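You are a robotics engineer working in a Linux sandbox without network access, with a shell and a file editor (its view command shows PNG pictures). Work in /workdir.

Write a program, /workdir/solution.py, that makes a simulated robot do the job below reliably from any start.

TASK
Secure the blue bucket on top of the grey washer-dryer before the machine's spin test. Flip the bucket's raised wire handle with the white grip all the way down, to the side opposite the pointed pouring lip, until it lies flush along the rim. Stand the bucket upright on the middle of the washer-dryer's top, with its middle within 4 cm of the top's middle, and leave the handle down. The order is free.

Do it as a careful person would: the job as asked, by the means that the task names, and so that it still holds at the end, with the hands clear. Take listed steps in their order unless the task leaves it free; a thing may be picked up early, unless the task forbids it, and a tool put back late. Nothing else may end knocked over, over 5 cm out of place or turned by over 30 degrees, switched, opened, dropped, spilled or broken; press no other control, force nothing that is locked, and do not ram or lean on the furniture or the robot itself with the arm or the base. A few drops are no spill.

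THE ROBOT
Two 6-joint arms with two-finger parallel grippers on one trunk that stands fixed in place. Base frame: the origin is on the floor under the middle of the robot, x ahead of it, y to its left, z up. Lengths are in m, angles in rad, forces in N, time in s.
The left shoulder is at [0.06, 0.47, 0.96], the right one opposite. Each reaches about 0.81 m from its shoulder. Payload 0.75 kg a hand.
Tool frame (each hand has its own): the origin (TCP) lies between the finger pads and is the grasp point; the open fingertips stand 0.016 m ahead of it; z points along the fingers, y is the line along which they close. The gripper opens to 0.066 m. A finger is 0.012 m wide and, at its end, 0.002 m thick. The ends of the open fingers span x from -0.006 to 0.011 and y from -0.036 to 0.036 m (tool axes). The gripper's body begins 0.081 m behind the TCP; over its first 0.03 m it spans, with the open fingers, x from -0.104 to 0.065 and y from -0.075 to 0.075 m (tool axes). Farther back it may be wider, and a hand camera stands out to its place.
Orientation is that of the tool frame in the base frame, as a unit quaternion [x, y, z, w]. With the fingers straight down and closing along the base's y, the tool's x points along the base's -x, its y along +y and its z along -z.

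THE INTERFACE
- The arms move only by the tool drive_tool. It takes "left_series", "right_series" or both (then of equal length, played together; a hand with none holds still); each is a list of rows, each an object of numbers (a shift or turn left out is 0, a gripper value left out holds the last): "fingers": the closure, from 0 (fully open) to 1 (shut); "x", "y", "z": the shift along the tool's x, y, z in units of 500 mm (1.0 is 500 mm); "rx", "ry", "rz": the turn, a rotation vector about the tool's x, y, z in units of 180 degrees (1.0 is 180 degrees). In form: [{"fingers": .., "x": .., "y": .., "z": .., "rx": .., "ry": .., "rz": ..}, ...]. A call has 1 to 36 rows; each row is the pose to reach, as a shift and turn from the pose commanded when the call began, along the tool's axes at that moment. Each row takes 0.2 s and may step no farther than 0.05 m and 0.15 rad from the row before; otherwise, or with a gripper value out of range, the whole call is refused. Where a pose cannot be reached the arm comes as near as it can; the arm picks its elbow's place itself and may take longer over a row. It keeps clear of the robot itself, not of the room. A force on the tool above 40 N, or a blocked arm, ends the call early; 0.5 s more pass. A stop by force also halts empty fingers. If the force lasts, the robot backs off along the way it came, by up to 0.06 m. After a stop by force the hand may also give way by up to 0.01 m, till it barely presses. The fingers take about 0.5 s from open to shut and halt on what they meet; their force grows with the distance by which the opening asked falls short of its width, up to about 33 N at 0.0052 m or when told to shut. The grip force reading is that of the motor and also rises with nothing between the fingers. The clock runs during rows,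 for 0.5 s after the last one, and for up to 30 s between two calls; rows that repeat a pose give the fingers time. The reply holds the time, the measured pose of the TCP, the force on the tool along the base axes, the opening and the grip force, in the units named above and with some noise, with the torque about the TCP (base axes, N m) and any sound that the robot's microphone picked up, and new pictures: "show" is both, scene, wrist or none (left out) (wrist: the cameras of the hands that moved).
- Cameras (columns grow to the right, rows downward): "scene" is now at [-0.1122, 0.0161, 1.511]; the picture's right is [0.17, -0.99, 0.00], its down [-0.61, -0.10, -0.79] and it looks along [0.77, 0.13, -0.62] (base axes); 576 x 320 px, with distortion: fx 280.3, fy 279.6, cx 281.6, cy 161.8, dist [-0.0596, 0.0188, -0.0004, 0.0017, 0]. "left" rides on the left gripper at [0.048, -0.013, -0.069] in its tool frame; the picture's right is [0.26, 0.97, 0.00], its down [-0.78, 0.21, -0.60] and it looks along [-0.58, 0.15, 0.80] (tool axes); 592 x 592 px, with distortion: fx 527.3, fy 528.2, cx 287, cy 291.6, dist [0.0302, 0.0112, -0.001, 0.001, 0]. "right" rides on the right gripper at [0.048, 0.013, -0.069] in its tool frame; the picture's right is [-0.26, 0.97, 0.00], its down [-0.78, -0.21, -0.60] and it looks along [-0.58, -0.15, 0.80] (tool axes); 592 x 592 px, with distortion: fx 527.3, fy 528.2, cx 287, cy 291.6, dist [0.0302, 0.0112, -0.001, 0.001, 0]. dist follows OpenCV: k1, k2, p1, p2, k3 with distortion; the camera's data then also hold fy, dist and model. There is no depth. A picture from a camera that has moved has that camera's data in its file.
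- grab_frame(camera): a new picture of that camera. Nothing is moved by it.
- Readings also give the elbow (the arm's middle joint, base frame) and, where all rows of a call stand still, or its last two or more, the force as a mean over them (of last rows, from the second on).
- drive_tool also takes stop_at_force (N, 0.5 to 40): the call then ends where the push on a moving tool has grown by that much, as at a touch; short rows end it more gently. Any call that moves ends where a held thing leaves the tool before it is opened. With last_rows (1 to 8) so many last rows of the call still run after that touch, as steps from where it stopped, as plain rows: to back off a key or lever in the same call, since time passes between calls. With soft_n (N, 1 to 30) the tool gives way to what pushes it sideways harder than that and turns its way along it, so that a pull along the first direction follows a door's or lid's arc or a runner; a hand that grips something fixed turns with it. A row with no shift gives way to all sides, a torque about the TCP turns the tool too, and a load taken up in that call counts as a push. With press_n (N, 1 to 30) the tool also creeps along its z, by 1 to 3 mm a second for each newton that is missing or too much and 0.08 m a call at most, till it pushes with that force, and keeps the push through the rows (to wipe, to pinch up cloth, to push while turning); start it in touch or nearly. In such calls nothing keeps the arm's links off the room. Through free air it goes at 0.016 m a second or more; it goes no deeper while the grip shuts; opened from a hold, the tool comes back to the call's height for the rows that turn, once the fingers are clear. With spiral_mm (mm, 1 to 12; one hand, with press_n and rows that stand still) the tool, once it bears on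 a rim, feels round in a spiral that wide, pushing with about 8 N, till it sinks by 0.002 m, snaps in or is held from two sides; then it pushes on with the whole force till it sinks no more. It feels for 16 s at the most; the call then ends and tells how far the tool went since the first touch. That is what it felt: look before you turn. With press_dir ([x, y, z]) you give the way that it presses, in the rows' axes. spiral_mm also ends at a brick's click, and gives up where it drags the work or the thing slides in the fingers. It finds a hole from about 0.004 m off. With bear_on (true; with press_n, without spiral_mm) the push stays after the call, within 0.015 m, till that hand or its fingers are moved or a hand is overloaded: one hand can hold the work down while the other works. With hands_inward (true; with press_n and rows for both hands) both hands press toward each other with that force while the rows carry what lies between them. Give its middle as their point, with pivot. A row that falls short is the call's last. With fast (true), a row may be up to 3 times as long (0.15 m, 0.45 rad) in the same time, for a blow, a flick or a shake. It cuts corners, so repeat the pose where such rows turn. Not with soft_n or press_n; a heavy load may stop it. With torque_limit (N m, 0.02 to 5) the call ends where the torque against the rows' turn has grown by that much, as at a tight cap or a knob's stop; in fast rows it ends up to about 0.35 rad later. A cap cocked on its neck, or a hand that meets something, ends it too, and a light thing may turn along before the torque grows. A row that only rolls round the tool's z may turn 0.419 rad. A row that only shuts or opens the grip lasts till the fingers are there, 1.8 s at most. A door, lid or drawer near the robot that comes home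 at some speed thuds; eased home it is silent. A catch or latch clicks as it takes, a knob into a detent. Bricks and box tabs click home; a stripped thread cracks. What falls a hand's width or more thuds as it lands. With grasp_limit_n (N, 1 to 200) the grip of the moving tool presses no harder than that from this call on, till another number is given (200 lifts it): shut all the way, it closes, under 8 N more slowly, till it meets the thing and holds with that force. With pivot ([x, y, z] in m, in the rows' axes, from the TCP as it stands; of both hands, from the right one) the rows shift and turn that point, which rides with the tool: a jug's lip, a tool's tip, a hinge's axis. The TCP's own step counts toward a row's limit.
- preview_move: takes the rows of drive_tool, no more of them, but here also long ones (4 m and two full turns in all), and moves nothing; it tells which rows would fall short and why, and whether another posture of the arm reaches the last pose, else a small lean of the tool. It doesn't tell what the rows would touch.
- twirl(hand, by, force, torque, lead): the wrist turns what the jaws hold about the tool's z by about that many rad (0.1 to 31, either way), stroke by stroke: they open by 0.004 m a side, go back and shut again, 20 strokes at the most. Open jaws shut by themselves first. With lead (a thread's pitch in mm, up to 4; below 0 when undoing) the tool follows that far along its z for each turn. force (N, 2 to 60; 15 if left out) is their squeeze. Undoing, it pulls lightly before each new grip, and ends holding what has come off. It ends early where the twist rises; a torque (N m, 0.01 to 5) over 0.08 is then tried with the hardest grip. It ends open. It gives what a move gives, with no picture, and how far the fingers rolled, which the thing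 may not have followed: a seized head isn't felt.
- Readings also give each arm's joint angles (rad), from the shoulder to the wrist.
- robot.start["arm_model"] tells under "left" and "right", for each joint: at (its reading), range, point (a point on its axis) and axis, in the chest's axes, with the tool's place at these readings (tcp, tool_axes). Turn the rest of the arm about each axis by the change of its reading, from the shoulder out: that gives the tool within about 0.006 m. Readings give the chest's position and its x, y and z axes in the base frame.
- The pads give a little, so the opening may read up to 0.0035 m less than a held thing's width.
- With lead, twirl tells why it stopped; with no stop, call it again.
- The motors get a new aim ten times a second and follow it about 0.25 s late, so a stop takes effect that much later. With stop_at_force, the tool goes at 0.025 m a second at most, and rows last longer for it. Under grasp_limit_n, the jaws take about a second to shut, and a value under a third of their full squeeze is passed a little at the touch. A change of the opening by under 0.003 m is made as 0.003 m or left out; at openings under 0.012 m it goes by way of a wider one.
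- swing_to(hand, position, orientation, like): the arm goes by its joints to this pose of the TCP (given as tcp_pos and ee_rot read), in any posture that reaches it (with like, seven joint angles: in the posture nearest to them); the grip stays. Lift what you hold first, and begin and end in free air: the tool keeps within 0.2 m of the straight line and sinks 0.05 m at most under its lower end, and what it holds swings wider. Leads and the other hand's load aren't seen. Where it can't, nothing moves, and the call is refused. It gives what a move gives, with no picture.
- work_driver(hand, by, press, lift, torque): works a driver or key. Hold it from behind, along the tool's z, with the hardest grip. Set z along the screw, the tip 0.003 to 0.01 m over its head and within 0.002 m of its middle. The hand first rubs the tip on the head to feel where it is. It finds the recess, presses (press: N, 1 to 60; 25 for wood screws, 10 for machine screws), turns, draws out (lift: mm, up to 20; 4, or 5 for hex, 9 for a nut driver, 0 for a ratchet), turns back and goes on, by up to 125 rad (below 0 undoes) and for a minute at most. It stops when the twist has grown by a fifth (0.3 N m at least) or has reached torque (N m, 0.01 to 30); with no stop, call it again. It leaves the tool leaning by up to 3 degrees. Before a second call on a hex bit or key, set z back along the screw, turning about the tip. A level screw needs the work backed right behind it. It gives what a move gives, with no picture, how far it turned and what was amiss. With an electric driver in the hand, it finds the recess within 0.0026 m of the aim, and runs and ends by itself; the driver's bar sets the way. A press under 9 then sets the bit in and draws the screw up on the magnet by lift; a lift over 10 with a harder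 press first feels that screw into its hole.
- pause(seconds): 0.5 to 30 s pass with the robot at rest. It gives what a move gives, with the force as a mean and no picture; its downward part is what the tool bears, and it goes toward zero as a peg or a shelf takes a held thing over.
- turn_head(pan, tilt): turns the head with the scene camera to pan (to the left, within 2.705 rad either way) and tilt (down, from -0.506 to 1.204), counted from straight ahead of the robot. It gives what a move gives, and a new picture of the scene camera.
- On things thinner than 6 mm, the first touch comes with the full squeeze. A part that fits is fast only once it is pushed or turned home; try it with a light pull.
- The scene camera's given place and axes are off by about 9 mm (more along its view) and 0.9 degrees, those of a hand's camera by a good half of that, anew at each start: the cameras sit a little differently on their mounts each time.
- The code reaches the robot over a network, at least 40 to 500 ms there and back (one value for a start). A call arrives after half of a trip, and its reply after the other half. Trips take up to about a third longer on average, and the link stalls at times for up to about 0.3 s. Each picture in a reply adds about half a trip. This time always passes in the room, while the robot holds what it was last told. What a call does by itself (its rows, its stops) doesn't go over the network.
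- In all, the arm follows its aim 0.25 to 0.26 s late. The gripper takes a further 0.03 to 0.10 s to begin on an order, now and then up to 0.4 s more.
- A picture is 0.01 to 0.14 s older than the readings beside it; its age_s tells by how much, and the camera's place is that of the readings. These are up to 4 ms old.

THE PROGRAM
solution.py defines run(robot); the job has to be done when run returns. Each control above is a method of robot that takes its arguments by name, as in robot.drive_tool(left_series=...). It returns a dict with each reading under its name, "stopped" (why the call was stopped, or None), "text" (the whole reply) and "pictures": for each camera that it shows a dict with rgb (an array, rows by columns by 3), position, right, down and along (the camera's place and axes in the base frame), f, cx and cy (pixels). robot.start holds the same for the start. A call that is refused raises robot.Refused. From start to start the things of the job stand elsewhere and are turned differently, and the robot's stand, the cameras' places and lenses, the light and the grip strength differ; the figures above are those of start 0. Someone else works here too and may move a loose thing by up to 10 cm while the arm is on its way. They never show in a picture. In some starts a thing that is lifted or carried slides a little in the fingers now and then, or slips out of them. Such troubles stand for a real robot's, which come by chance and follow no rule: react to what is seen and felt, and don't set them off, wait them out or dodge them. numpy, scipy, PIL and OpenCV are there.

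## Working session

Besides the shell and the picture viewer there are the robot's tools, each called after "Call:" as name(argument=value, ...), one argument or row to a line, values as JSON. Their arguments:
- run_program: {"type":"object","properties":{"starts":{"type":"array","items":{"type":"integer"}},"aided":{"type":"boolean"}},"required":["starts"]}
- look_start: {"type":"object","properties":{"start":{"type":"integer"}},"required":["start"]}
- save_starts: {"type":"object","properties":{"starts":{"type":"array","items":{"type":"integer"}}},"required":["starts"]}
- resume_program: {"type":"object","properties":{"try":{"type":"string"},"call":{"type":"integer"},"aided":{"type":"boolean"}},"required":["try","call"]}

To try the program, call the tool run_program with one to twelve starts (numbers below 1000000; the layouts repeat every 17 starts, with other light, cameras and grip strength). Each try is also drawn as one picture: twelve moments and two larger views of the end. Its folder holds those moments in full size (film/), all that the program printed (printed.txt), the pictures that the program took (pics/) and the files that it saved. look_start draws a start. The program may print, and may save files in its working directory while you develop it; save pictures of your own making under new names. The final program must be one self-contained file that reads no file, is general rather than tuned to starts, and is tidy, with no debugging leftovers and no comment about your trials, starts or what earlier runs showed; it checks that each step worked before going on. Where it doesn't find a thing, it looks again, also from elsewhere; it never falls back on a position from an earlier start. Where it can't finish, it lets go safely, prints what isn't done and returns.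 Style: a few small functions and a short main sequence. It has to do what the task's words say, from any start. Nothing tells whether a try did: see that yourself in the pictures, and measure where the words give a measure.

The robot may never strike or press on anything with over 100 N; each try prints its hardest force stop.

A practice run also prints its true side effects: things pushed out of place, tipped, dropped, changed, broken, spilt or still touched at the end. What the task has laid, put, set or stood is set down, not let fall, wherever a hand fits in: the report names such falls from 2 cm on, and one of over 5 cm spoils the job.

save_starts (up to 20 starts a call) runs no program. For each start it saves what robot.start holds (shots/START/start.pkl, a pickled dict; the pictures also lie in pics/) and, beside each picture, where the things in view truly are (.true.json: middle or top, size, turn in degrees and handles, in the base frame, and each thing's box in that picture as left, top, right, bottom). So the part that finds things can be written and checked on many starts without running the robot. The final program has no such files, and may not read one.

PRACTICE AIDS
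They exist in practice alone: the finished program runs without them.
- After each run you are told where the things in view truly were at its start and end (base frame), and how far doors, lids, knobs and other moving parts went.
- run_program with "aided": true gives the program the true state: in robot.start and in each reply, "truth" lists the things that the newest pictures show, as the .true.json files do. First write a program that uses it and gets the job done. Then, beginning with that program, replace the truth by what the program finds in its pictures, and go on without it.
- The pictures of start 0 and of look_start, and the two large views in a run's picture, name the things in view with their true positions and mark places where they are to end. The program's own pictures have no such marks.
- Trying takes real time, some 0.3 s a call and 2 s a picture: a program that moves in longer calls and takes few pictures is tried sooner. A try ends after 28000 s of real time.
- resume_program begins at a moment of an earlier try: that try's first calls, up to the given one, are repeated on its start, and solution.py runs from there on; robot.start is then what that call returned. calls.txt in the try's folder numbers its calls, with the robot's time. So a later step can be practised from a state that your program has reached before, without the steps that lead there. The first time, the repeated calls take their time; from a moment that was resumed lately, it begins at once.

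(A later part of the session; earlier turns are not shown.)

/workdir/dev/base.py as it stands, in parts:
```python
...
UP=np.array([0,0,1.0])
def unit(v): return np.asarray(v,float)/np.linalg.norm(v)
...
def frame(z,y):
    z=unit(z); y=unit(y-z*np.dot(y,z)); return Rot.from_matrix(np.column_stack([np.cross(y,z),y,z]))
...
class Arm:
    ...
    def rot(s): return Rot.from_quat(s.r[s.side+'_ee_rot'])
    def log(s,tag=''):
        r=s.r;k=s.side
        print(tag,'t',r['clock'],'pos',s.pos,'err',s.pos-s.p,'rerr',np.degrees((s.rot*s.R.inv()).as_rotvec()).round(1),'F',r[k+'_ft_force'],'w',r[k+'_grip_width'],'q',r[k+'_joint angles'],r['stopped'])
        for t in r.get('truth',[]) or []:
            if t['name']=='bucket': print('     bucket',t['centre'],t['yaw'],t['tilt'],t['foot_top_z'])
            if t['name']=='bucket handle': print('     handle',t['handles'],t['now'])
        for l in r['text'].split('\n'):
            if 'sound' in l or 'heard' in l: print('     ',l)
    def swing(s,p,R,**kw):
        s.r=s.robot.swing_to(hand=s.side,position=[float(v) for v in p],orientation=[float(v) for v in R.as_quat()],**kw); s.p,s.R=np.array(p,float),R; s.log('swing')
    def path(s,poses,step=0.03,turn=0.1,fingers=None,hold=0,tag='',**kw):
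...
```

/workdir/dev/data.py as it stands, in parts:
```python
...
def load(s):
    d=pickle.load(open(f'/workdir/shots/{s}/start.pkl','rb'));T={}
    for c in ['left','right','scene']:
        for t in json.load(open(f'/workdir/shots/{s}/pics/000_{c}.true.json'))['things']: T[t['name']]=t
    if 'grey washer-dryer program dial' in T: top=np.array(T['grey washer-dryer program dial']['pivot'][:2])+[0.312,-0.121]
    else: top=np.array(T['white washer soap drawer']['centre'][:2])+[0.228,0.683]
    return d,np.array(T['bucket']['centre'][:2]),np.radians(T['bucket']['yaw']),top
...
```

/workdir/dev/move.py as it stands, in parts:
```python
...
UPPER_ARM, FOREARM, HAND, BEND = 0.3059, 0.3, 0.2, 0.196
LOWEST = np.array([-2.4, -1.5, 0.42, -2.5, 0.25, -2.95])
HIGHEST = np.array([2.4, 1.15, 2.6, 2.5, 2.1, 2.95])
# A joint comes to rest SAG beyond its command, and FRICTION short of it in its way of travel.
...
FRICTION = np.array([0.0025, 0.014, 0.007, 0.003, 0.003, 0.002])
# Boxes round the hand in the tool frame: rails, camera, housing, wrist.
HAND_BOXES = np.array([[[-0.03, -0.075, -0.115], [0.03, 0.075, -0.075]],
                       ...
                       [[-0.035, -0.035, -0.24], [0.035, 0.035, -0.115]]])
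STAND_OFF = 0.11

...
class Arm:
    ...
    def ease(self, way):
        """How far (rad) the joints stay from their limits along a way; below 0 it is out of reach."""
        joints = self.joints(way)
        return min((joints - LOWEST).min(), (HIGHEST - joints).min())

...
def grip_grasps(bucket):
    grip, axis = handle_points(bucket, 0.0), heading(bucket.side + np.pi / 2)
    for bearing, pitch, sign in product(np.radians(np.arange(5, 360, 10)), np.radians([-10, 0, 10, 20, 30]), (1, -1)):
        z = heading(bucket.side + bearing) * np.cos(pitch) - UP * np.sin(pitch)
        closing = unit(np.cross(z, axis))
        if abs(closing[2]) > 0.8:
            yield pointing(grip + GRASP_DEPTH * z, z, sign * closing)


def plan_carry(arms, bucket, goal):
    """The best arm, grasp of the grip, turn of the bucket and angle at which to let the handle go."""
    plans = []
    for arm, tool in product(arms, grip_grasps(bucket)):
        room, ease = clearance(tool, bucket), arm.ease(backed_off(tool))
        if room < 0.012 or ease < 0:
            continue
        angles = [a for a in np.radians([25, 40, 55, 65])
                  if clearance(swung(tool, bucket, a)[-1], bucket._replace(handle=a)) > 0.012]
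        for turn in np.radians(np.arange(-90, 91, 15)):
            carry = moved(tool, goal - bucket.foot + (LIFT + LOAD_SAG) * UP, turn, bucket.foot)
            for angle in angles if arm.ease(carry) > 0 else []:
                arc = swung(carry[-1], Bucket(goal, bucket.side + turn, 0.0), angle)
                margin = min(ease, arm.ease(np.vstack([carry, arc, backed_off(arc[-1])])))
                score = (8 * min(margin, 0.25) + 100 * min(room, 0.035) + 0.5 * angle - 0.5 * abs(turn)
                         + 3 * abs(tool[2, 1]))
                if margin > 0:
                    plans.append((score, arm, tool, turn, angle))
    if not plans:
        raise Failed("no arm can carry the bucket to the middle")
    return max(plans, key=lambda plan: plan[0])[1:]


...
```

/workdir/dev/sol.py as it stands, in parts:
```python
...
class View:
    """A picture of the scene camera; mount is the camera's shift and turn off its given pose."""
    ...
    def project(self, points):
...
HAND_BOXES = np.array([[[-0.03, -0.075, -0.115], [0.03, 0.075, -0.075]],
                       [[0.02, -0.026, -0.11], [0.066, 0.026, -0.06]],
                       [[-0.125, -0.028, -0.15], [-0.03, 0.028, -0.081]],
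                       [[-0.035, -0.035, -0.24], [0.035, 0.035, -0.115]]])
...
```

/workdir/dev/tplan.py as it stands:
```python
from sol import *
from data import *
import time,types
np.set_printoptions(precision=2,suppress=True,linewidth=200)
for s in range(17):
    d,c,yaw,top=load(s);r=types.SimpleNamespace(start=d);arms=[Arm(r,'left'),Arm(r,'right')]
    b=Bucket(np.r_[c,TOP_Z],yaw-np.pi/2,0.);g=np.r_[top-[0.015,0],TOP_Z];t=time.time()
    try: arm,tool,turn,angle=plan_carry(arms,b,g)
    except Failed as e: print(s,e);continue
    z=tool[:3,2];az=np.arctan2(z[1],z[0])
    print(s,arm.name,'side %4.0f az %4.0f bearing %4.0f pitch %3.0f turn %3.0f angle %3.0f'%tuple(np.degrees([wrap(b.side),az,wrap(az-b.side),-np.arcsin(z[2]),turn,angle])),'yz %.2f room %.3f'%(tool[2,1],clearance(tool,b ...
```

```bash
cd /workdir; cat > dev/e4.py <<'EOF'
def run(robot):
    L=Arm(robot,'left');L.log=lambda t='':None
    r=robot.turn_head(pan=0.5,tilt=0.25);eye=r['pictures']['scene']['position']
    c=np.array([0.14,0.16,1.45]);v=unit(c-eye);z=unit(np.cross(v,UP));out=[]
    for i,y in enumerate((v,np.cross(z,v))):
        R=frame(z,y)
        if i==0: L.swing(c+0.07*z,R)
        r=L.path([(c+0.07*z+0.012*UP,R)],show='scene');out.append((r['pictures']['scene'],L.pos,L.rot.as_matrix()))
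    pickle.dump(out,open('hand.pkl','wb'))
EOF
cat dev/base.py dev/e4.py > solution.py
```

```text
(no output)
```

Call:
run_program(
  starts=[16],
  aided=true,
)

```text
start 16: the program ran to its end; ended at 9 s after 4 calls; force stops 0; side effects: none; picture: runs/008_start16/film.png
truly, at the start (base frame, m): bucket handle middle [0.473, 0.072, 1.23], turned to 0.0 degrees (shut 93.0, open -93.0); bucket middle [0.473, 0.072, 0.984], turned -33.0 degrees; masking tape strip middle [0.318, -0.528, 0.792], turned -90.0 degrees; white washer soap drawer middle [0.373, -0.518, 0.77], slid to 0.0 (shut 0.0, open 0.17); grey washer-dryer program dial middle [0.277, 0.286, 0.797], turned to 45.0 degrees (shut 0.0, open 315.0); masking tape strip middle [0.288, 0.171, 0.831], turned -90.0 degrees
truly, at the end (base frame, m): bucket handle middle [0.473, 0.072, 1.23], turned to 0.0 degrees (shut 93.0, open -93.0); bucket middle [0.473, 0.072, 0.984], turned -33.0 degrees; masking tape strip middle [0.318, -0.528, 0.792], turned -90.0 degrees; white washer soap drawer middle [0.373, -0.518, 0.77], slid to 0.0 (shut 0.0, open 0.17)
truly, parts that move: bucket handle turns from 93 (shut) to -93 (open) degrees: 0 at the start, 0 to 0 on the way, 0 at the end; white washer soap drawer slides from 0 (shut) to 170 (open) mm: 0 at the start, 0 to 0 on the way, 0 at the end; grey washer-dryer program dial turns from 0 (shut) to 315 (open) degrees: 45 at the start, 45 to 45 on the way, 45 at the end
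```

```bash
cd /workdir/dev; cat > t4.py <<'EOF'
from sol import *
import pickle,glob
ims=[]
for (p,pos,R),k in zip(pickle.load(open(glob.glob('../runs/*/hand.pkl')[0],'rb')),(0,1)):
    v=View(p,np.zeros(6));K=2600
    z,x=np.meshgrid(np.arange(-0.23,0.05,1/K),np.arange(-0.13,0.1,1/K))
    u=v.project(pos+z[...,None]*R[:,2]+x[...,None]*R[:,k]).astype(np.float32);im=cv2.remap(p['rgb'],u[...,0],u[...,1],cv2.INTER_CUBIC);im=(255*(im/255)**.7).astype(np.uint8)
    f=lambda z,x:(int((z+.23)*K),int((x+.13)*K))
    for a in np.arange(-.22,.05,.02):
        cv2.putText(im,'%d'%round(a*100),f(a,-.125),0,.4,(0,0,255))
        for b in np.arange(-.12,.1,.02): cv2.circle(im,f(a,b),1,(0,255,0),-1);cv2.putText(im,'%d'%round(b*100),f(.04,b),0,.4,(0,0,255))
    for lo,hi in HAND_BOXES: cv2.rectangle(im,f(lo[2],lo[k]),f(hi[2],hi[k]),(255,0,0))
    ims.append(im)
cv2.imwrite('m0.png',np.hstack(ims)[...,::-1])
EOF
python3 t4.py
```

```text
(no output)
```

View /workdir/dev/m0.png

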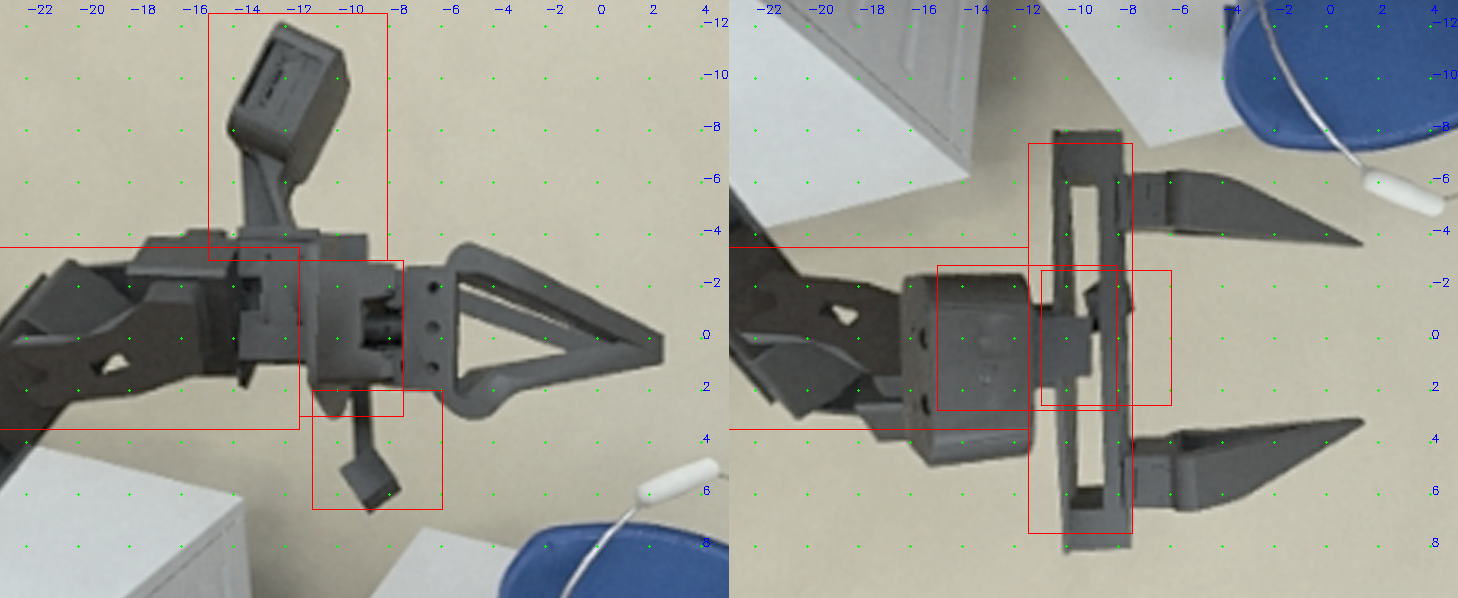

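```bash
cd /workdir/dev; python3 - <<'EOF'
s=open('move.py').read()
i=s.index('# Boxes round');j=s.index('STAND_OFF =')
s=s[:i]+'''# Boxes round the open hand in the tool frame: rails, camera, housing, wrist, roots of the fingers.
HAND_BOXES = np.array([[[-0.028, -0.075, -0.11], [0.02, 0.075, -0.081]],
                       [[0.02, -0.022, -0.1], [0.065, 0.022, -0.076]],
                       [[-0.12, -0.025, -0.145], [-0.03, 0.025, -0.098]],
                       [[-0.04, -0.035, -0.24], [0.03, 0.035, -0.11]],
                       [[-0.028, 0.038, -0.081], [0.024, 0.064, -0.035]],
                       [[-0.028, -0.064, -0.081], [0.024, -0.038, -0.035]]])
'''+s[j:]
s=s.replace("np.radians(np.arange(5, 360, 10)), np.radians([-10, 0, 10, 20, 30])","np.radians(np.arange(2, 360, 5)), np.radians([-10, 0, 10, 20])")
open('move.py','w').write(s)
EOF
cat see.py move.py > sol.py; python3 tplan.py; cat sol.py dbg.py > ../solution.py
```

```text
0 left side -162 az    5 bearing  167 pitch  -0 turn   0 angle  65 yz 1.00 room 0.040 [-1.09  0.39  1.09  1.53  1.17  0.1 ] [-0.61  0.42  1.05  1.45  0.7   0.16] 1.0s
1 left side  114 az  -74 bearing  172 pitch  -0 turn  15 angle  65 yz -1.00 room 0.040 [-0.57  0.31  1.21 -1.51  0.72 -0.08] [-0.29  0.54  0.84 -1.37  0.76 -0.27] 1.0s
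2 left side -103 az  -86 bearing   17 pitch -10 turn   0 angle  65 yz -0.98 room 0.038 [-0.36  0.17  1.53 -1.81  1.17  0.16] [-0.04  0.58  0.88 -1.73  1.45 -0.14] 0.8s
3 left side -174 az   -7 bearing  167 pitch -10 turn -15 angle  25 yz 0.98 room 0.039 [-1.2   0.46  1.09  1.76  1.08 -0.03] [-0.83  0.64  0.78  1.67  0.44  0.02] 0.6s
4 left side -119 az  -67 bearing   52 pitch  20 turn  15 angle  40 yz 0.86 room 0.027 [-0.43  0.58  0.55 -0.81  1.07  2.75] [-0.27  0.29  1.03 -0.82  0.87  2.84] 0.3s
5 left side   63 az -110 bearing -173 pitch  -0 turn  30 angle  65 yz -1.00 room 0.042 [-0.47  0.59  0.77 -1.55  1.46 -0.22] [-0.14  0.53  0.86 -1.51  1.26 -0.19] 0.8s
6 left side  -31 az  -19 bearing   12 pitch  -0 turn  15 angle  55 yz 1.00 room 0.038 [-0.87  0.03  1.59  1.66  0.54 -0.1 ] [-0.62  0.19  1.38  1.58  0.55 -0.01] 1.3s
7 left side -110 az  -93 bearing   17 pitch -10 turn  30 angle  40 yz -0.98 room 0.038 [-0.4   0.43  1.14 -1.75  1.22  0.01] [-0.41  0.44  1.12 -1.83  0.71  0.14] 0.6s
8 left side -104 az  -87 bearing   17 pitch -10 turn  30 angle  65 yz -0.98 room 0.038 [-0.29  0.48  1.06 -1.74  1.22 -0.03] [-0.21  0.46  1.09 -1.8   0.8   0.09] 0.5s
9 left side  -18 az  -31 bearing  -13 pitch  -0 turn  30 angle  65 yz 1.00 room 0.040 [-1.05  0.15  1.44  1.61  0.51 -0.04] [-0.73  0.33  1.18  1.5   0.71  0.09] 1.2s
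10 left side  -95 az  -78 bearing   17 pitch  -0 turn   0 angle  65 yz -1.00 room 0.038 [-0.28  0.14  1.46 -1.58  1.08  0.03] [-0.15  0.5   0.92 -1.51  1.22 -0.17] 0.8s
11 left side   60 az -108 bearing -168 pitch  -0 turn  30 angle  65 yz -1.00 room 0.040 [-0.46  0.52  0.87 -1.55  1.43 -0.18] [-0.15  0.5   0.92 -1.51  1.22 -0.17] 0.9s
12 left side -127 az  -90 bearing   37 pitch  10 turn  30 angle  40 yz 0.98 room 0.032 [-0.45  0.62  0.59 -1.23  1.22  2.81] [-0.32  0.36  1.02 -1.13  0.81  2.83] 0.4s
13 left side -126 az   26 bearing  152 pitch  10 turn -15 angle  65 yz 0.98 room 0.032 [-0.96  0.51  0.79  1.36  1.47  0.21] [-0.7   0.33  1.07  1.23  0.95  0.25] 0.7s
14 no arm can carry the bucket to the middle
15 no arm can carry the bucket to the middle
16 left side -123 az -106 bearing   17 pitch  -0 turn  30 angle  65 yz -1.00 room 0.038 [-0.44  0.61  0.72 -1.53  1.42 -0.24] [-0.25  0.52  0.88 -1.48  1.08 -0.19] 0.7s
```

```bash
cd /workdir/dev; python3 - <<'EOF'
s=open('move.py').read()
s=s.replace("0.25, -2.95])","0.25, -3.0])").replace("2.1, 2.95])","2.1, 3.0])\nSPARE = np.array([0.2, 0.2, 0.3, 0.2, 0.25, 0.1])")
s=s.replace('''How far (rad) the joints stay from their limits along a way; below 0 it is out of reach."""''','''1 if all joints have room to spare along a way, below 0 if it is out of reach."""''')
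s=s.replace("return min((joints - LOWEST).min(), (HIGHEST - joints).min())","return min(1.0, (np.minimum(joints - LOWEST, HIGHEST - joints) / SPARE).min())")
s=s.replace("8 * min(margin, 0.25)","2 * margin").replace("room < 0.012","room < 0.006").replace("handle=a)) > 0.012","handle=a)) > min(room - 0.002, 0.015)").replace("abs(closing[2]) > 0.8","abs(closing[2]) > 0.7").replace("[-10, 0, 10, 20]","[-15, -7, 0, 7, 15, 22]")
open('move.py','w').write(s)
EOF
cat see.py move.py > sol.py; python3 tplan.py; cat sol.py dbg.py > ../solution.py
```

```text
0 left side -162 az   15 bearing  177 pitch  -0 turn   0 angle  65 yz 1.00 room 0.044 [-1.11  0.54  0.85  1.53  1.37  0.19] [-0.66  0.53  0.87  1.44  0.93  0.22] 1.1s
1 left side  114 az  -69 bearing  177 pitch  -0 turn  15 angle  65 yz -1.00 room 0.042 [-0.6   0.28  1.26 -1.52  0.61 -0.06] [-0.32  0.49  0.93 -1.37  0.64 -0.25] 1.4s
2 left side -103 az  -96 bearing    7 pitch  -0 turn  15 angle  65 yz -1.00 room 0.042 [-0.33  0.27  1.28 -1.56  1.35 -0.03] [-0.04  0.52  0.87 -1.54  1.38 -0.18] 1.5s
3 left side -174 az   -7 bearing  167 pitch  -7 turn -15 angle  25 yz 0.99 room 0.040 [-1.2   0.46  1.05  1.68  1.08  0.03] [-0.83  0.64  0.75  1.47  0.44  0.2 ] 1.1s
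4 left side -119 az  -72 bearing   47 pitch  15 turn  15 angle  25 yz 0.93 room 0.029 [-0.4   0.59  0.59 -0.99  1.06  2.77] [-0.24  0.3   1.06 -1.03  0.89  2.9 ] 0.6s
5 left side   63 az -105 bearing -168 pitch   7 turn  30 angle  65 yz -0.99 room 0.041 [-0.47  0.53  0.79 -1.4   1.4  -0.26] [-0.16  0.48  0.87 -1.35  1.2  -0.26] 1.4s
6 left side  -31 az   -9 bearing   22 pitch   7 turn   0 angle  40 yz 0.99 room 0.035 [-0.93  0.1   1.43  1.36  0.79  0.23] [-0.58  0.17  1.33  1.16  0.47  0.45] 1.8s
7 left side -110 az  -88 bearing   22 pitch  -0 turn  30 angle  25 yz -1.00 room 0.035 [-0.41  0.37  1.12 -1.53  1.13 -0.09] [-0.43  0.39  1.08 -1.43  0.59 -0.17] 1.1s
8 left side -104 az  -82 bearing   22 pitch  -0 turn  30 angle  25 yz -1.00 room 0.035 [-0.3   0.42  1.05 -1.52  1.13 -0.12] [-0.23  0.41  1.06 -1.45  0.69 -0.16] 0.8s
9 left side  -18 az  -31 bearing  -13 pitch  -0 turn  30 angle  65 yz 1.00 room 0.040 [-1.05  0.15  1.44  1.61  0.51 -0.04] [-0.73  0.33  1.18  1.5   0.71  0.09] 1.5s
10 left side  -95 az  -78 bearing   17 pitch  -0 turn   0 angle  65 yz -1.00 room 0.038 [-0.28  0.14  1.46 -1.58  1.08  0.03] [-0.15  0.5   0.92 -1.51  1.22 -0.17] 1.2s
11 left side   60 az -103 bearing -163 pitch   7 turn  30 angle  65 yz -0.99 room 0.039 [-0.47  0.47  0.89 -1.4   1.36 -0.21] [-0.16  0.45  0.92 -1.34  1.15 -0.24] 1.3s
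12 left side -127 az  -85 bearing   42 pitch  15 turn  30 angle  40 yz 0.94 room 0.032 [-0.48  0.57  0.62 -1.08  1.18  2.82] [-0.35  0.35  0.99 -0.9   0.78  2.71] 0.7s
13 left side -126 az   31 bearing  157 pitch  -0 turn -15 angle  40 yz 1.00 room 0.034 [-0.97  0.55  0.83  1.56  1.51  0.19] [-0.73  0.37  1.13  1.52  1.01  0.09] 0.8s
14 left side -131 az    6 bearing  137 pitch  -7 turn   0 angle  40 yz 0.99 room 0.006 [-1.    0.7   0.63  1.59  1.09  0.31] [-0.83  0.55  0.9   1.64  0.93  0.17] 0.6s
15 left side -124 az  -82 bearing   42 pitch   7 turn  30 angle  25 yz 0.99 room 0.028 [-0.41  0.71  0.47 -1.22  1.12  2.74] [-0.26  0.23  1.25 -1.26  0.68  2.96] 0.6s
16 left side -123 az -106 bearing   17 pitch  -0 turn  45 angle  65 yz -1.00 room 0.038 [-0.44  0.61  0.72 -1.53  1.42 -0.24] [-0.31  0.35  1.16 -1.5   0.75 -0.1 ] 1.4s
```

Call:
run_program(
  starts=[3,14,15],
  aided=true,
)

```text
start 3: the program ran to its end; ended at 46 s after 22 calls; force stops 0; side effects: bucket/bail is still touched; picture: runs/009_start3/film.png
truly, at the start (base frame, m): bucket handle middle [0.421, -0.006, 1.23], turned to 0.0 degrees (shut 93.0, open -93.0); bucket middle [0.421, -0.006, 0.984], turned -84.0 degrees; slim washer power button middle [0.326, 0.679, 0.801], slid to -0.0 (shut 0.0, open 0.002); masking tape strip middle [0.318, -0.678, 0.792], turned -90.0 degrees; slim washer prewash button middle [0.326, 0.713, 0.799], slid to -0.0 (shut 0.0, open 0.002); white washer soap drawer middle [0.373, -0.668, 0.77], slid to 0.0 (shut 0.0, open 0.17)
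truly, at the end (base frame, m): bucket handle middle [0.406, 0.658, 1.311], turned to 0.6 degrees (shut 93.0, open -93.0); bucket middle [0.414, 0.648, 1.066], turned -55.0 degrees; grey washer-dryer top top [0.601, 0.015, 0.852], turned -90.0 degrees; masking tape strip middle [0.318, -0.678, 0.792], turned -90.0 degrees; white washer soap drawer middle [0.373, -0.668, 0.77], slid to 0.0 (shut 0.0, open 0.17)
truly, parts that move: bucket handle turns from 93 (shut) to -93 (open) degrees: 0 at the start, -0.9 to 57.6 on the way, 0.6 at the end; slim washer power button slides from 0 (shut) to 2 (open) mm: -0 at the start, -0 to -0 on the way, -0 at the end; slim washer prewash button slides from 0 (shut) to 2 (open) mm: -0 at the start, -0 to -0 on the way, -0 at the end; white washer soap drawer slides from 0 (shut) to 170 (open) mm: 0 at the start, 0 to 0 on the way, 0 at the end

start 14: the program ran to its end; ended at 63 s after 24 calls; force stops 0; side effects: none; picture: runs/009_start14/film.png
truly, at the start (base frame, m): bucket handle middle [0.531, 0.041, 1.23], turned to 0.0 degrees (shut 93.0, open -93.0); bucket middle [0.531, 0.041, 0.984], turned -41.0 degrees; masking tape strip middle [0.318, -0.578, 0.792], turned -90.0 degrees; white washer soap drawer middle [0.373, -0.568, 0.77], slid to 0.0 (shut 0.0, open 0.17); grey washer-dryer program dial middle [0.277, 0.236, 0.797], turned to 45.0 degrees (shut 0.0, open 315.0)
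truly, at the end (base frame, m): bucket handle middle [0.522, 0.107, 1.229], turned to 7.5 degrees (shut 93.0, open -93.0); bucket middle [0.537, 0.115, 0.984], turned -64.0 degrees; masking tape strip middle [0.318, -0.578, 0.792], turned -90.0 degrees; white washer soap drawer middle [0.373, -0.568, 0.77], slid to 0.0 (shut 0.0, open 0.17)
truly, parts that move: bucket handle turns from 93 (shut) to -93 (open) degrees: 0 at the start, -5.9 to 51.8 on the way, 7.5 at the end; white washer soap drawer slides from 0 (shut) to 170 (open) mm: 0 at the start, 0 to 0 on the way, 0 at the end; grey washer-dryer program dial turns from 0 (shut) to 315 (open) degrees: 45 at the start, 45 to 45 on the way, 45 at the end

start 15: the program ran to its end; ended at 46 s after 22 calls; force stops 0; side effects: none; picture: runs/009_start15/film.png
truly, at the start (base frame, m): bucket handle middle [0.56, 0.079, 1.23], turned to 0.0 degrees (shut 93.0, open -93.0); bucket middle [0.56, 0.079, 0.984], turned -34.0 degrees; grey washer-dryer top top [0.601, 0.215, 0.852], turned -90.0 degrees; masking tape strip middle [0.318, -0.478, 0.792], turned -90.0 degrees; grey washer-dryer program dial middle [0.277, 0.336, 0.797], turned to 45.0 degrees (shut 0.0, open 315.0); white washer soap drawer middle [0.373, -0.468, 0.77], slid to 0.0 (shut 0.0, open 0.17); masking tape strip middle [0.288, 0.221, 0.831], turned -90.0 degrees; white washer program dial middle [0.308, -0.669, 0.777], turned to 108.0 degrees (shut 0.0, open 324.0)
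truly, at the end (base frame, m): bucket handle middle [0.546, 0.089, 1.09], turned to 93.0 degrees (shut 93.0, open -93.0); bucket middle [0.588, 0.214, 0.984], turned -19.0 degrees; masking tape strip middle [0.318, -0.478, 0.792], turned -90.0 degrees; white washer soap drawer middle [0.373, -0.468, 0.77], slid to 0.0 (shut 0.0, open 0.17); white washer program dial middle [0.308, -0.669, 0.777], turned to 108.0 degrees (shut 0.0, open 324.0)
truly, parts that move: bucket handle turns from 93 (shut) to -93 (open) degrees: 0 at the start, -6.4 to 93 on the way, 93 at the end; grey washer-dryer program dial turns from 0 (shut) to 315 (open) degrees: 45 at the start, 45 to 45 on the way, 45 at the end; white washer soap drawer slides from 0 (shut) to 170 (open) mm: 0 at the start, 0 to 0 on the way, 0 at the end; white washer program dial turns from 0 (shut) to 324 (open) degrees: 108 at the start, 108 to 108 on the way, 108 at the end
```

```bash
cd /workdir; cat > dev/last.sh <<'EOF'
n=$(ls /workdir/runs | tail -1 | cut -d_ -f1); for d in /workdir/runs/${n}_*; do echo "== $d"; cat $d/log.txt; done
EOF
sh dev/last.sh | sed 's/array//g; s/np.float64//g' | cut -c1-170
```

```text
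== /workdir/runs/009_start14
      TRUE [0.531, 0.041, 0.984] side -2.29 tilt 0 z [0.852, 1.117] grip [[0.531, 0.041, 1.243]] 0.0
[0.592 0.115 0.852] Bucket(foot=([0.538, 0.041, 0.852]), side=(3.9793506945470716), handle=(0.0))
left [ 0.993 -0.    -0.122] [-0.121 -0.134 -0.984] [-30.  40.]
   >> left hand out of reach, approached as far as the arm can: row 30 (row 30: the arm can't take that pose from this posture; short by 0.006 m and 0.017 rad)
      TRUE [0.531, 0.041, 0.984] side -2.29 tilt 0 z [0.852, 1.117] grip [[0.531, 0.041, 1.243]] 0.0
   >> left hand out of reach, approached as far as the arm can: row 36 (row 36: joint 6 at its end (1 is at the shoulder); short by 0.019 m and 0.017 rad)
      TRUE [0.531, 0.041, 0.984] side -2.29 tilt 0 z [0.852, 1.117] grip [[0.531, 0.041, 1.243]] 0.0
   >> left hand out of reach, approached as far as the arm can: row 1 (row 1: joint 6 at its end (1 is at the shoulder); short by 0.013 m and 0.017 rad)
      TRUE [0.531, 0.041, 0.984] side -2.29 tilt 0 z [0.852, 1.117] grip [[0.531, 0.041, 1.243]] 0.0
   moved t 16.7 tcp [0.305 0.143 1.306] err mm [-135.4  102.4   52.3] w 0.066
pre (([0.538, 0.041, 0.852]), ([ 0., -0.]), (109.31572945969566))
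      TRUE [0.531, 0.041, 0.984] side -2.29 tilt 0 z [0.852, 1.117] grip [[0.531, 0.041, 1.243]] 0.0
   moved t 23.0 tcp [0.552 0.044 1.231] err mm [ 2.   3.6 -9.1] w 0.066
      TRUE [0.531, 0.041, 0.984] side -2.29 tilt 0 z [0.852, 1.117] grip [[0.531, 0.041, 1.243]] -0.0
held (([0.54 , 0.041, 0.851]), ([ 0.001, -0.016]), (94.90707699981778))
      TRUE [0.529, 0.042, 0.989] side -2.29 tilt 0 z [0.856, 1.122] grip [[0.532, 0.044, 1.248]] -0.9
   moved t 26.7 tcp [0.554 0.043 1.24 ] err mm [  2.5  -2.6 -11.7] w 0.0177
lifted (([0.538, 0.042, 0.856]), ([-0.   , -0.011]), (96.74034433324009))
      TRUE [0.581, 0.104, 0.984] side -2.9 tilt 0 z [0.852, 1.117] grip [[0.595, 0.108, 1.242]] -5.6
   moved t 34.2 tcp [0.607 0.11  1.243] err mm [ 0.5 -0.6 -1.7] w 0.0177
over [0.592 0.104 0.852] [ 0.002 -0.038] 100.52694443203596
      TRUE [0.581, 0.114, 0.984] side -2.9 tilt 0 z [0.852, 1.117] grip [[0.596, 0.118, 1.242]] -5.9
   moved t 35.7 tcp [0.608 0.12  1.244] err mm [ 0.6 -0.4  0.3] w 0.0177
      TRUE [0.581, 0.118, 0.985] side -2.9 tilt 0 z [0.852, 1.117] grip [[0.593, 0.121, 1.243]] -4.9
   moved t 36.9 tcp [0.606 0.123 1.244] err mm [-2.   2.9  7.9] w 0.0175
down (([0.592, 0.117, 0.851]), ([-0.  , -0.03]), (105.00974896475259))
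      TRUE [0.581, 0.118, 0.984] side -2.9 tilt 0 z [0.852, 1.117] grip [[0.593, 0.121, 1.242]] -4.9
      TRUE [0.58, 0.117, 0.984] side -2.86 tilt 0 z [0.852, 1.117] grip [[0.494, 0.092, 1.212]] 38.0
   moved t 43.6 tcp [0.516 0.095 1.21 ] err mm [-1.5  0.   0. ] w 0.0165
      TRUE [0.58, 0.117, 0.984] side -2.86 tilt 0 z [0.852, 1.117] grip [[0.47, 0.085, 1.187]] 51.8
      TRUE [0.561, 0.116, 0.984] side -2.9 tilt 0 z [0.852, 1.117] grip [[0.477, 0.095, 1.214]] 36.6
      TRUE [0.537, 0.115, 0.984] side -2.69 tilt 0 z [0.852, 1.117] grip [[0.52, 0.107, 1.242]] 7.5
   moved t 58.9 tcp [0.419 0.149 1.225] err mm [-1.   0.6  2.5] w 0.066
      TRUE [0.537, 0.115, 0.984] side -2.69 tilt 0 z [0.852, 1.117] grip [[0.52, 0.107, 1.242]] 7.5
   moved t 63.3 tcp [0.356 0.635 1.396] err mm [-3.7 -1.5  6.1] w 0.066
end Bucket(foot=([0.544, 0.115, 0.852]), side=(3.595378259108319), handle=(0.10471975511965978)) 16.578841156905593
== /workdir/runs/009_start15
      TRUE [0.56, 0.079, 0.984] side -2.16 tilt 0 z [0.852, 1.117] grip [[0.56, 0.079, 1.243]] 0.0
[0.594 0.218 0.852] Bucket(foot=([0.569, 0.081, 0.852]), side=(4.118977034706617), handle=(-0.0))
left [ 0.298 -0.919 -0.259] [-0.223 -0.331  0.917] [15. 25.]
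      TRUE [0.56, 0.079, 0.984] side -2.16 tilt 0 z [0.852, 1.117] grip [[0.56, 0.079, 1.243]] 0.0
      TRUE [0.56, 0.079, 0.984] side -2.16 tilt 0 z [0.852, 1.117] grip [[0.56, 0.079, 1.243]] 0.0
   moved t 16.6 tcp [0.542 0.171 1.262] err mm [ 2.3 -0.  -5.3] w 0.066
pre (([0.569, 0.081, 0.852]), ([ 0., -0.]), (110.32076776717682))
      TRUE [0.56, 0.079, 0.984] side -2.16 tilt 0 z [0.852, 1.117] grip [[0.56, 0.079, 1.243]] 0.0
   moved t 20.2 tcp [0.574 0.07  1.236] err mm [ 1.4 -0.1 -2.9] w 0.066
      TRUE [0.56, 0.079, 0.985] side -2.16 tilt 0 z [0.852, 1.117] grip [[0.566, 0.087, 1.243]] -4.0
held (([0.57 , 0.081, 0.852]), ([ 0.001, -0.011]), (111.40046172427802))
      TRUE [0.555, 0.083, 0.998] side -2.16 tilt 0 z [0.866, 1.131] grip [[0.559, 0.09, 1.257]] -3.4
   moved t 24.1 tcp [0.568 0.072 1.25 ] err mm [-1.8  0.9 -2.1] w 0.0151
lifted (([0.563, 0.085, 0.866]), ([ 0.   , -0.013]), (105.42797409063418))
      TRUE [0.592, 0.208, 0.985] side -1.88 tilt 0 z [0.852, 1.117] grip [[0.597, 0.221, 1.242]] -5.5
   moved t 29.7 tcp [0.609 0.206 1.236] err mm [  5.9  -1.8 -11.8] w 0.0151
over [0.6   0.21  0.852] [-0.001 -0.005] 112.68432842219227
      TRUE [0.588, 0.215, 0.985] side -1.88 tilt 0 z [0.851, 1.119] grip [[0.591, 0.23, 1.243]] -5.5
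   moved t 31.4 tcp [0.604 0.214 1.237] err mm [0.2 0.3 0.7] w 0.0151
      TRUE [0.587, 0.215, 0.986] side -1.88 tilt 1 z [0.851, 1.12] grip [[0.588, 0.231, 1.244]] -6.0
   moved t 33.0 tcp [0.601 0.216 1.238] err mm [-2.8  1.6  8.8] w 0.0151
down (([0.595, 0.216, 0.854]), ([-0.01, -0.  ]), (109.81656369955826))
      TRUE [0.586, 0.215, 0.986] side -1.88 tilt 1 z [0.851, 1.12] grip [[0.588, 0.231, 1.243]] -6.4
      TRUE [0.588, 0.215, 0.984] side -1.88 tilt 0 z [0.852, 1.117] grip [[0.575, 0.178, 1.238]] 15.4
   moved t 36.8 tcp [0.579 0.157 1.228] err mm [-2.3 -1.2  3.9] w 0.015
      TRUE [0.588, 0.214, 0.984] side -1.9 tilt 0 z [0.852, 1.117] grip [[0.541, 0.076, 1.089]] 93.0
      TRUE [0.588, 0.214, 0.984] side -1.9 tilt 0 z [0.852, 1.117] grip [[0.541, 0.076, 1.089]] 93.0
   moved t 42.6 tcp [0.522 0.247 1.252] err mm [ 1.3  0.6 -3.8] w 0.066
      TRUE [0.588, 0.214, 0.984] side -1.9 tilt 0 z [0.852, 1.117] grip [[0.541, 0.076, 1.089]] 93.0
   moved t 45.7 tcp [0.464 0.447 1.387] err mm [-6.   0.9  3.5] w 0.066
end Bucket(foot=([0.595, 0.217, 0.852]), side=(4.39822971502571), handle=(1.6231562043547265)) 28.278357734766086
== /workdir/runs/009_start3
      TRUE [0.421, -0.006, 0.984] side -3.04 tilt 0 z [0.852, 1.117] grip [[0.421, -0.006, 1.243]] 0.0
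[0.592 0.008 0.852] Bucket(foot=([ 0.427, -0.011,  0.852]), side=(3.246312408709453), handle=(-0.0))
left [ 0.971 -0.206  0.122] [-0.127 -0.013  0.992] [-15.  25.]
   >> left hand out of reach, approached as far as the arm can: row 22 (row 22: the arm can't take that pose from this posture; short by 0.009 m and 0.017 rad)
      TRUE [0.421, -0.006, 0.984] side -3.04 tilt 0 z [0.852, 1.117] grip [[0.421, -0.006, 1.243]] 0.0
      TRUE [0.421, -0.006, 0.984] side -3.04 tilt 0 z [0.852, 1.117] grip [[0.421, -0.006, 1.243]] 0.0
   moved t 12.2 tcp [0.264 0.129 1.383] err mm [-67.  120.  152.4] w 0.0661
pre (([ 0.426, -0.011,  0.852]), ([-0.   , -0.001]), (91.51369015500943))
      TRUE [0.421, -0.006, 0.984] side -3.04 tilt 0 z [0.852, 1.117] grip [[0.421, -0.006, 1.243]] 0.0
   moved t 18.6 tcp [ 0.44  -0.012  1.239] err mm [ 1.7  1.6 -4.3] w 0.0661
      TRUE [0.421, -0.006, 0.985] side -3.04 tilt 0 z [0.852, 1.117] grip [[0.421, -0.006, 1.243]] 0.1
held (([ 0.429, -0.012,  0.853]), ([-0.009, -0.055]), (52.222470752987455))
      TRUE [0.42, -0.008, 0.991] side -3.04 tilt 0 z [0.858, 1.124] grip [[0.423, -0.008, 1.249]] -0.9
   moved t 21.7 tcp [ 0.441 -0.014  1.252] err mm [  2.5  -2.3 -14.4] w 0.0129
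lifted (([ 0.425, -0.013,  0.858]), ([-0.001, -0.008]), (64.4102816391882))
      TRUE [0.59, 0.006, 0.997] side 2.97 tilt 2 z [0.857, 1.136] grip [[0.588, 0.017, 1.255]] 0.3
   moved t 27.8 tcp [0.605 0.005 1.257] err mm [ 0.8  0.1 -1.1] w 0.0129
over [ 0.598 -0.006  0.865] [-0.048 -0.045] 59.19266073650124
      TRUE [0.586, 0.019, 0.987] side 2.97 tilt 2 z [0.85, 1.125] grip [[0.584, 0.027, 1.246]] 0.2
   moved t 30.0 tcp [0.601 0.014 1.247] err mm [ 2.1 -5.1 -9.8] w 0.0129
      TRUE [0.585, 0.021, 0.988] side 2.97 tilt 2 z [0.849, 1.127] grip [[0.579, 0.031, 1.246]] 2.0
   moved t 32.0 tcp [0.596 0.019 1.248] err mm [-5.5  4.9 21.5] w 0.0129
down (([0.595, 0.008, 0.855]), ([-0.043, -0.022]), (70.22956057404357))
      TRUE [0.586, 0.02, 0.988] side 2.97 tilt 2 z [0.85, 1.125] grip [[0.578, 0.03, 1.246]] 4.0
      TRUE [0.572, 0.024, 0.984] side 2.81 tilt 0 z [0.852, 1.117] grip [[0.521, 0.042, 1.233]] 21.5
   moved t 36.3 tcp [0.536 0.03  1.234] err mm [ 1.3  3.1 -0. ] w 0.014
      TRUE [0.572, 0.024, 0.984] side 2.81 tilt 0 z [0.852, 1.117] grip [[0.483, 0.055, 1.208]] 40.3
      TRUE [0.504, 0.049, 0.984] side 2.72 tilt 0 z [0.852, 1.117] grip [[0.392, 0.1, 1.175]] 57.6
   moved t 40.9 tcp [0.441 0.077 1.212] err mm [ 3.4 -2.4 -5.5] w 0.0658
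      TRUE [0.41, 0.651, 1.066] side -2.53 tilt 2 z [0.928, 1.203] grip [[0.406, 0.658, 1.324]] 0.5
   moved t 46.1 tcp [0.428 0.692 1.374] err mm [-4.5  6.5 -7.9] w 0.0661
end Bucket(foot=([0.52 , 0.669, 0.852]), side=(0.9075712110370514), handle=(1.6231562043547265)) 2.9223628375861396e-123
```

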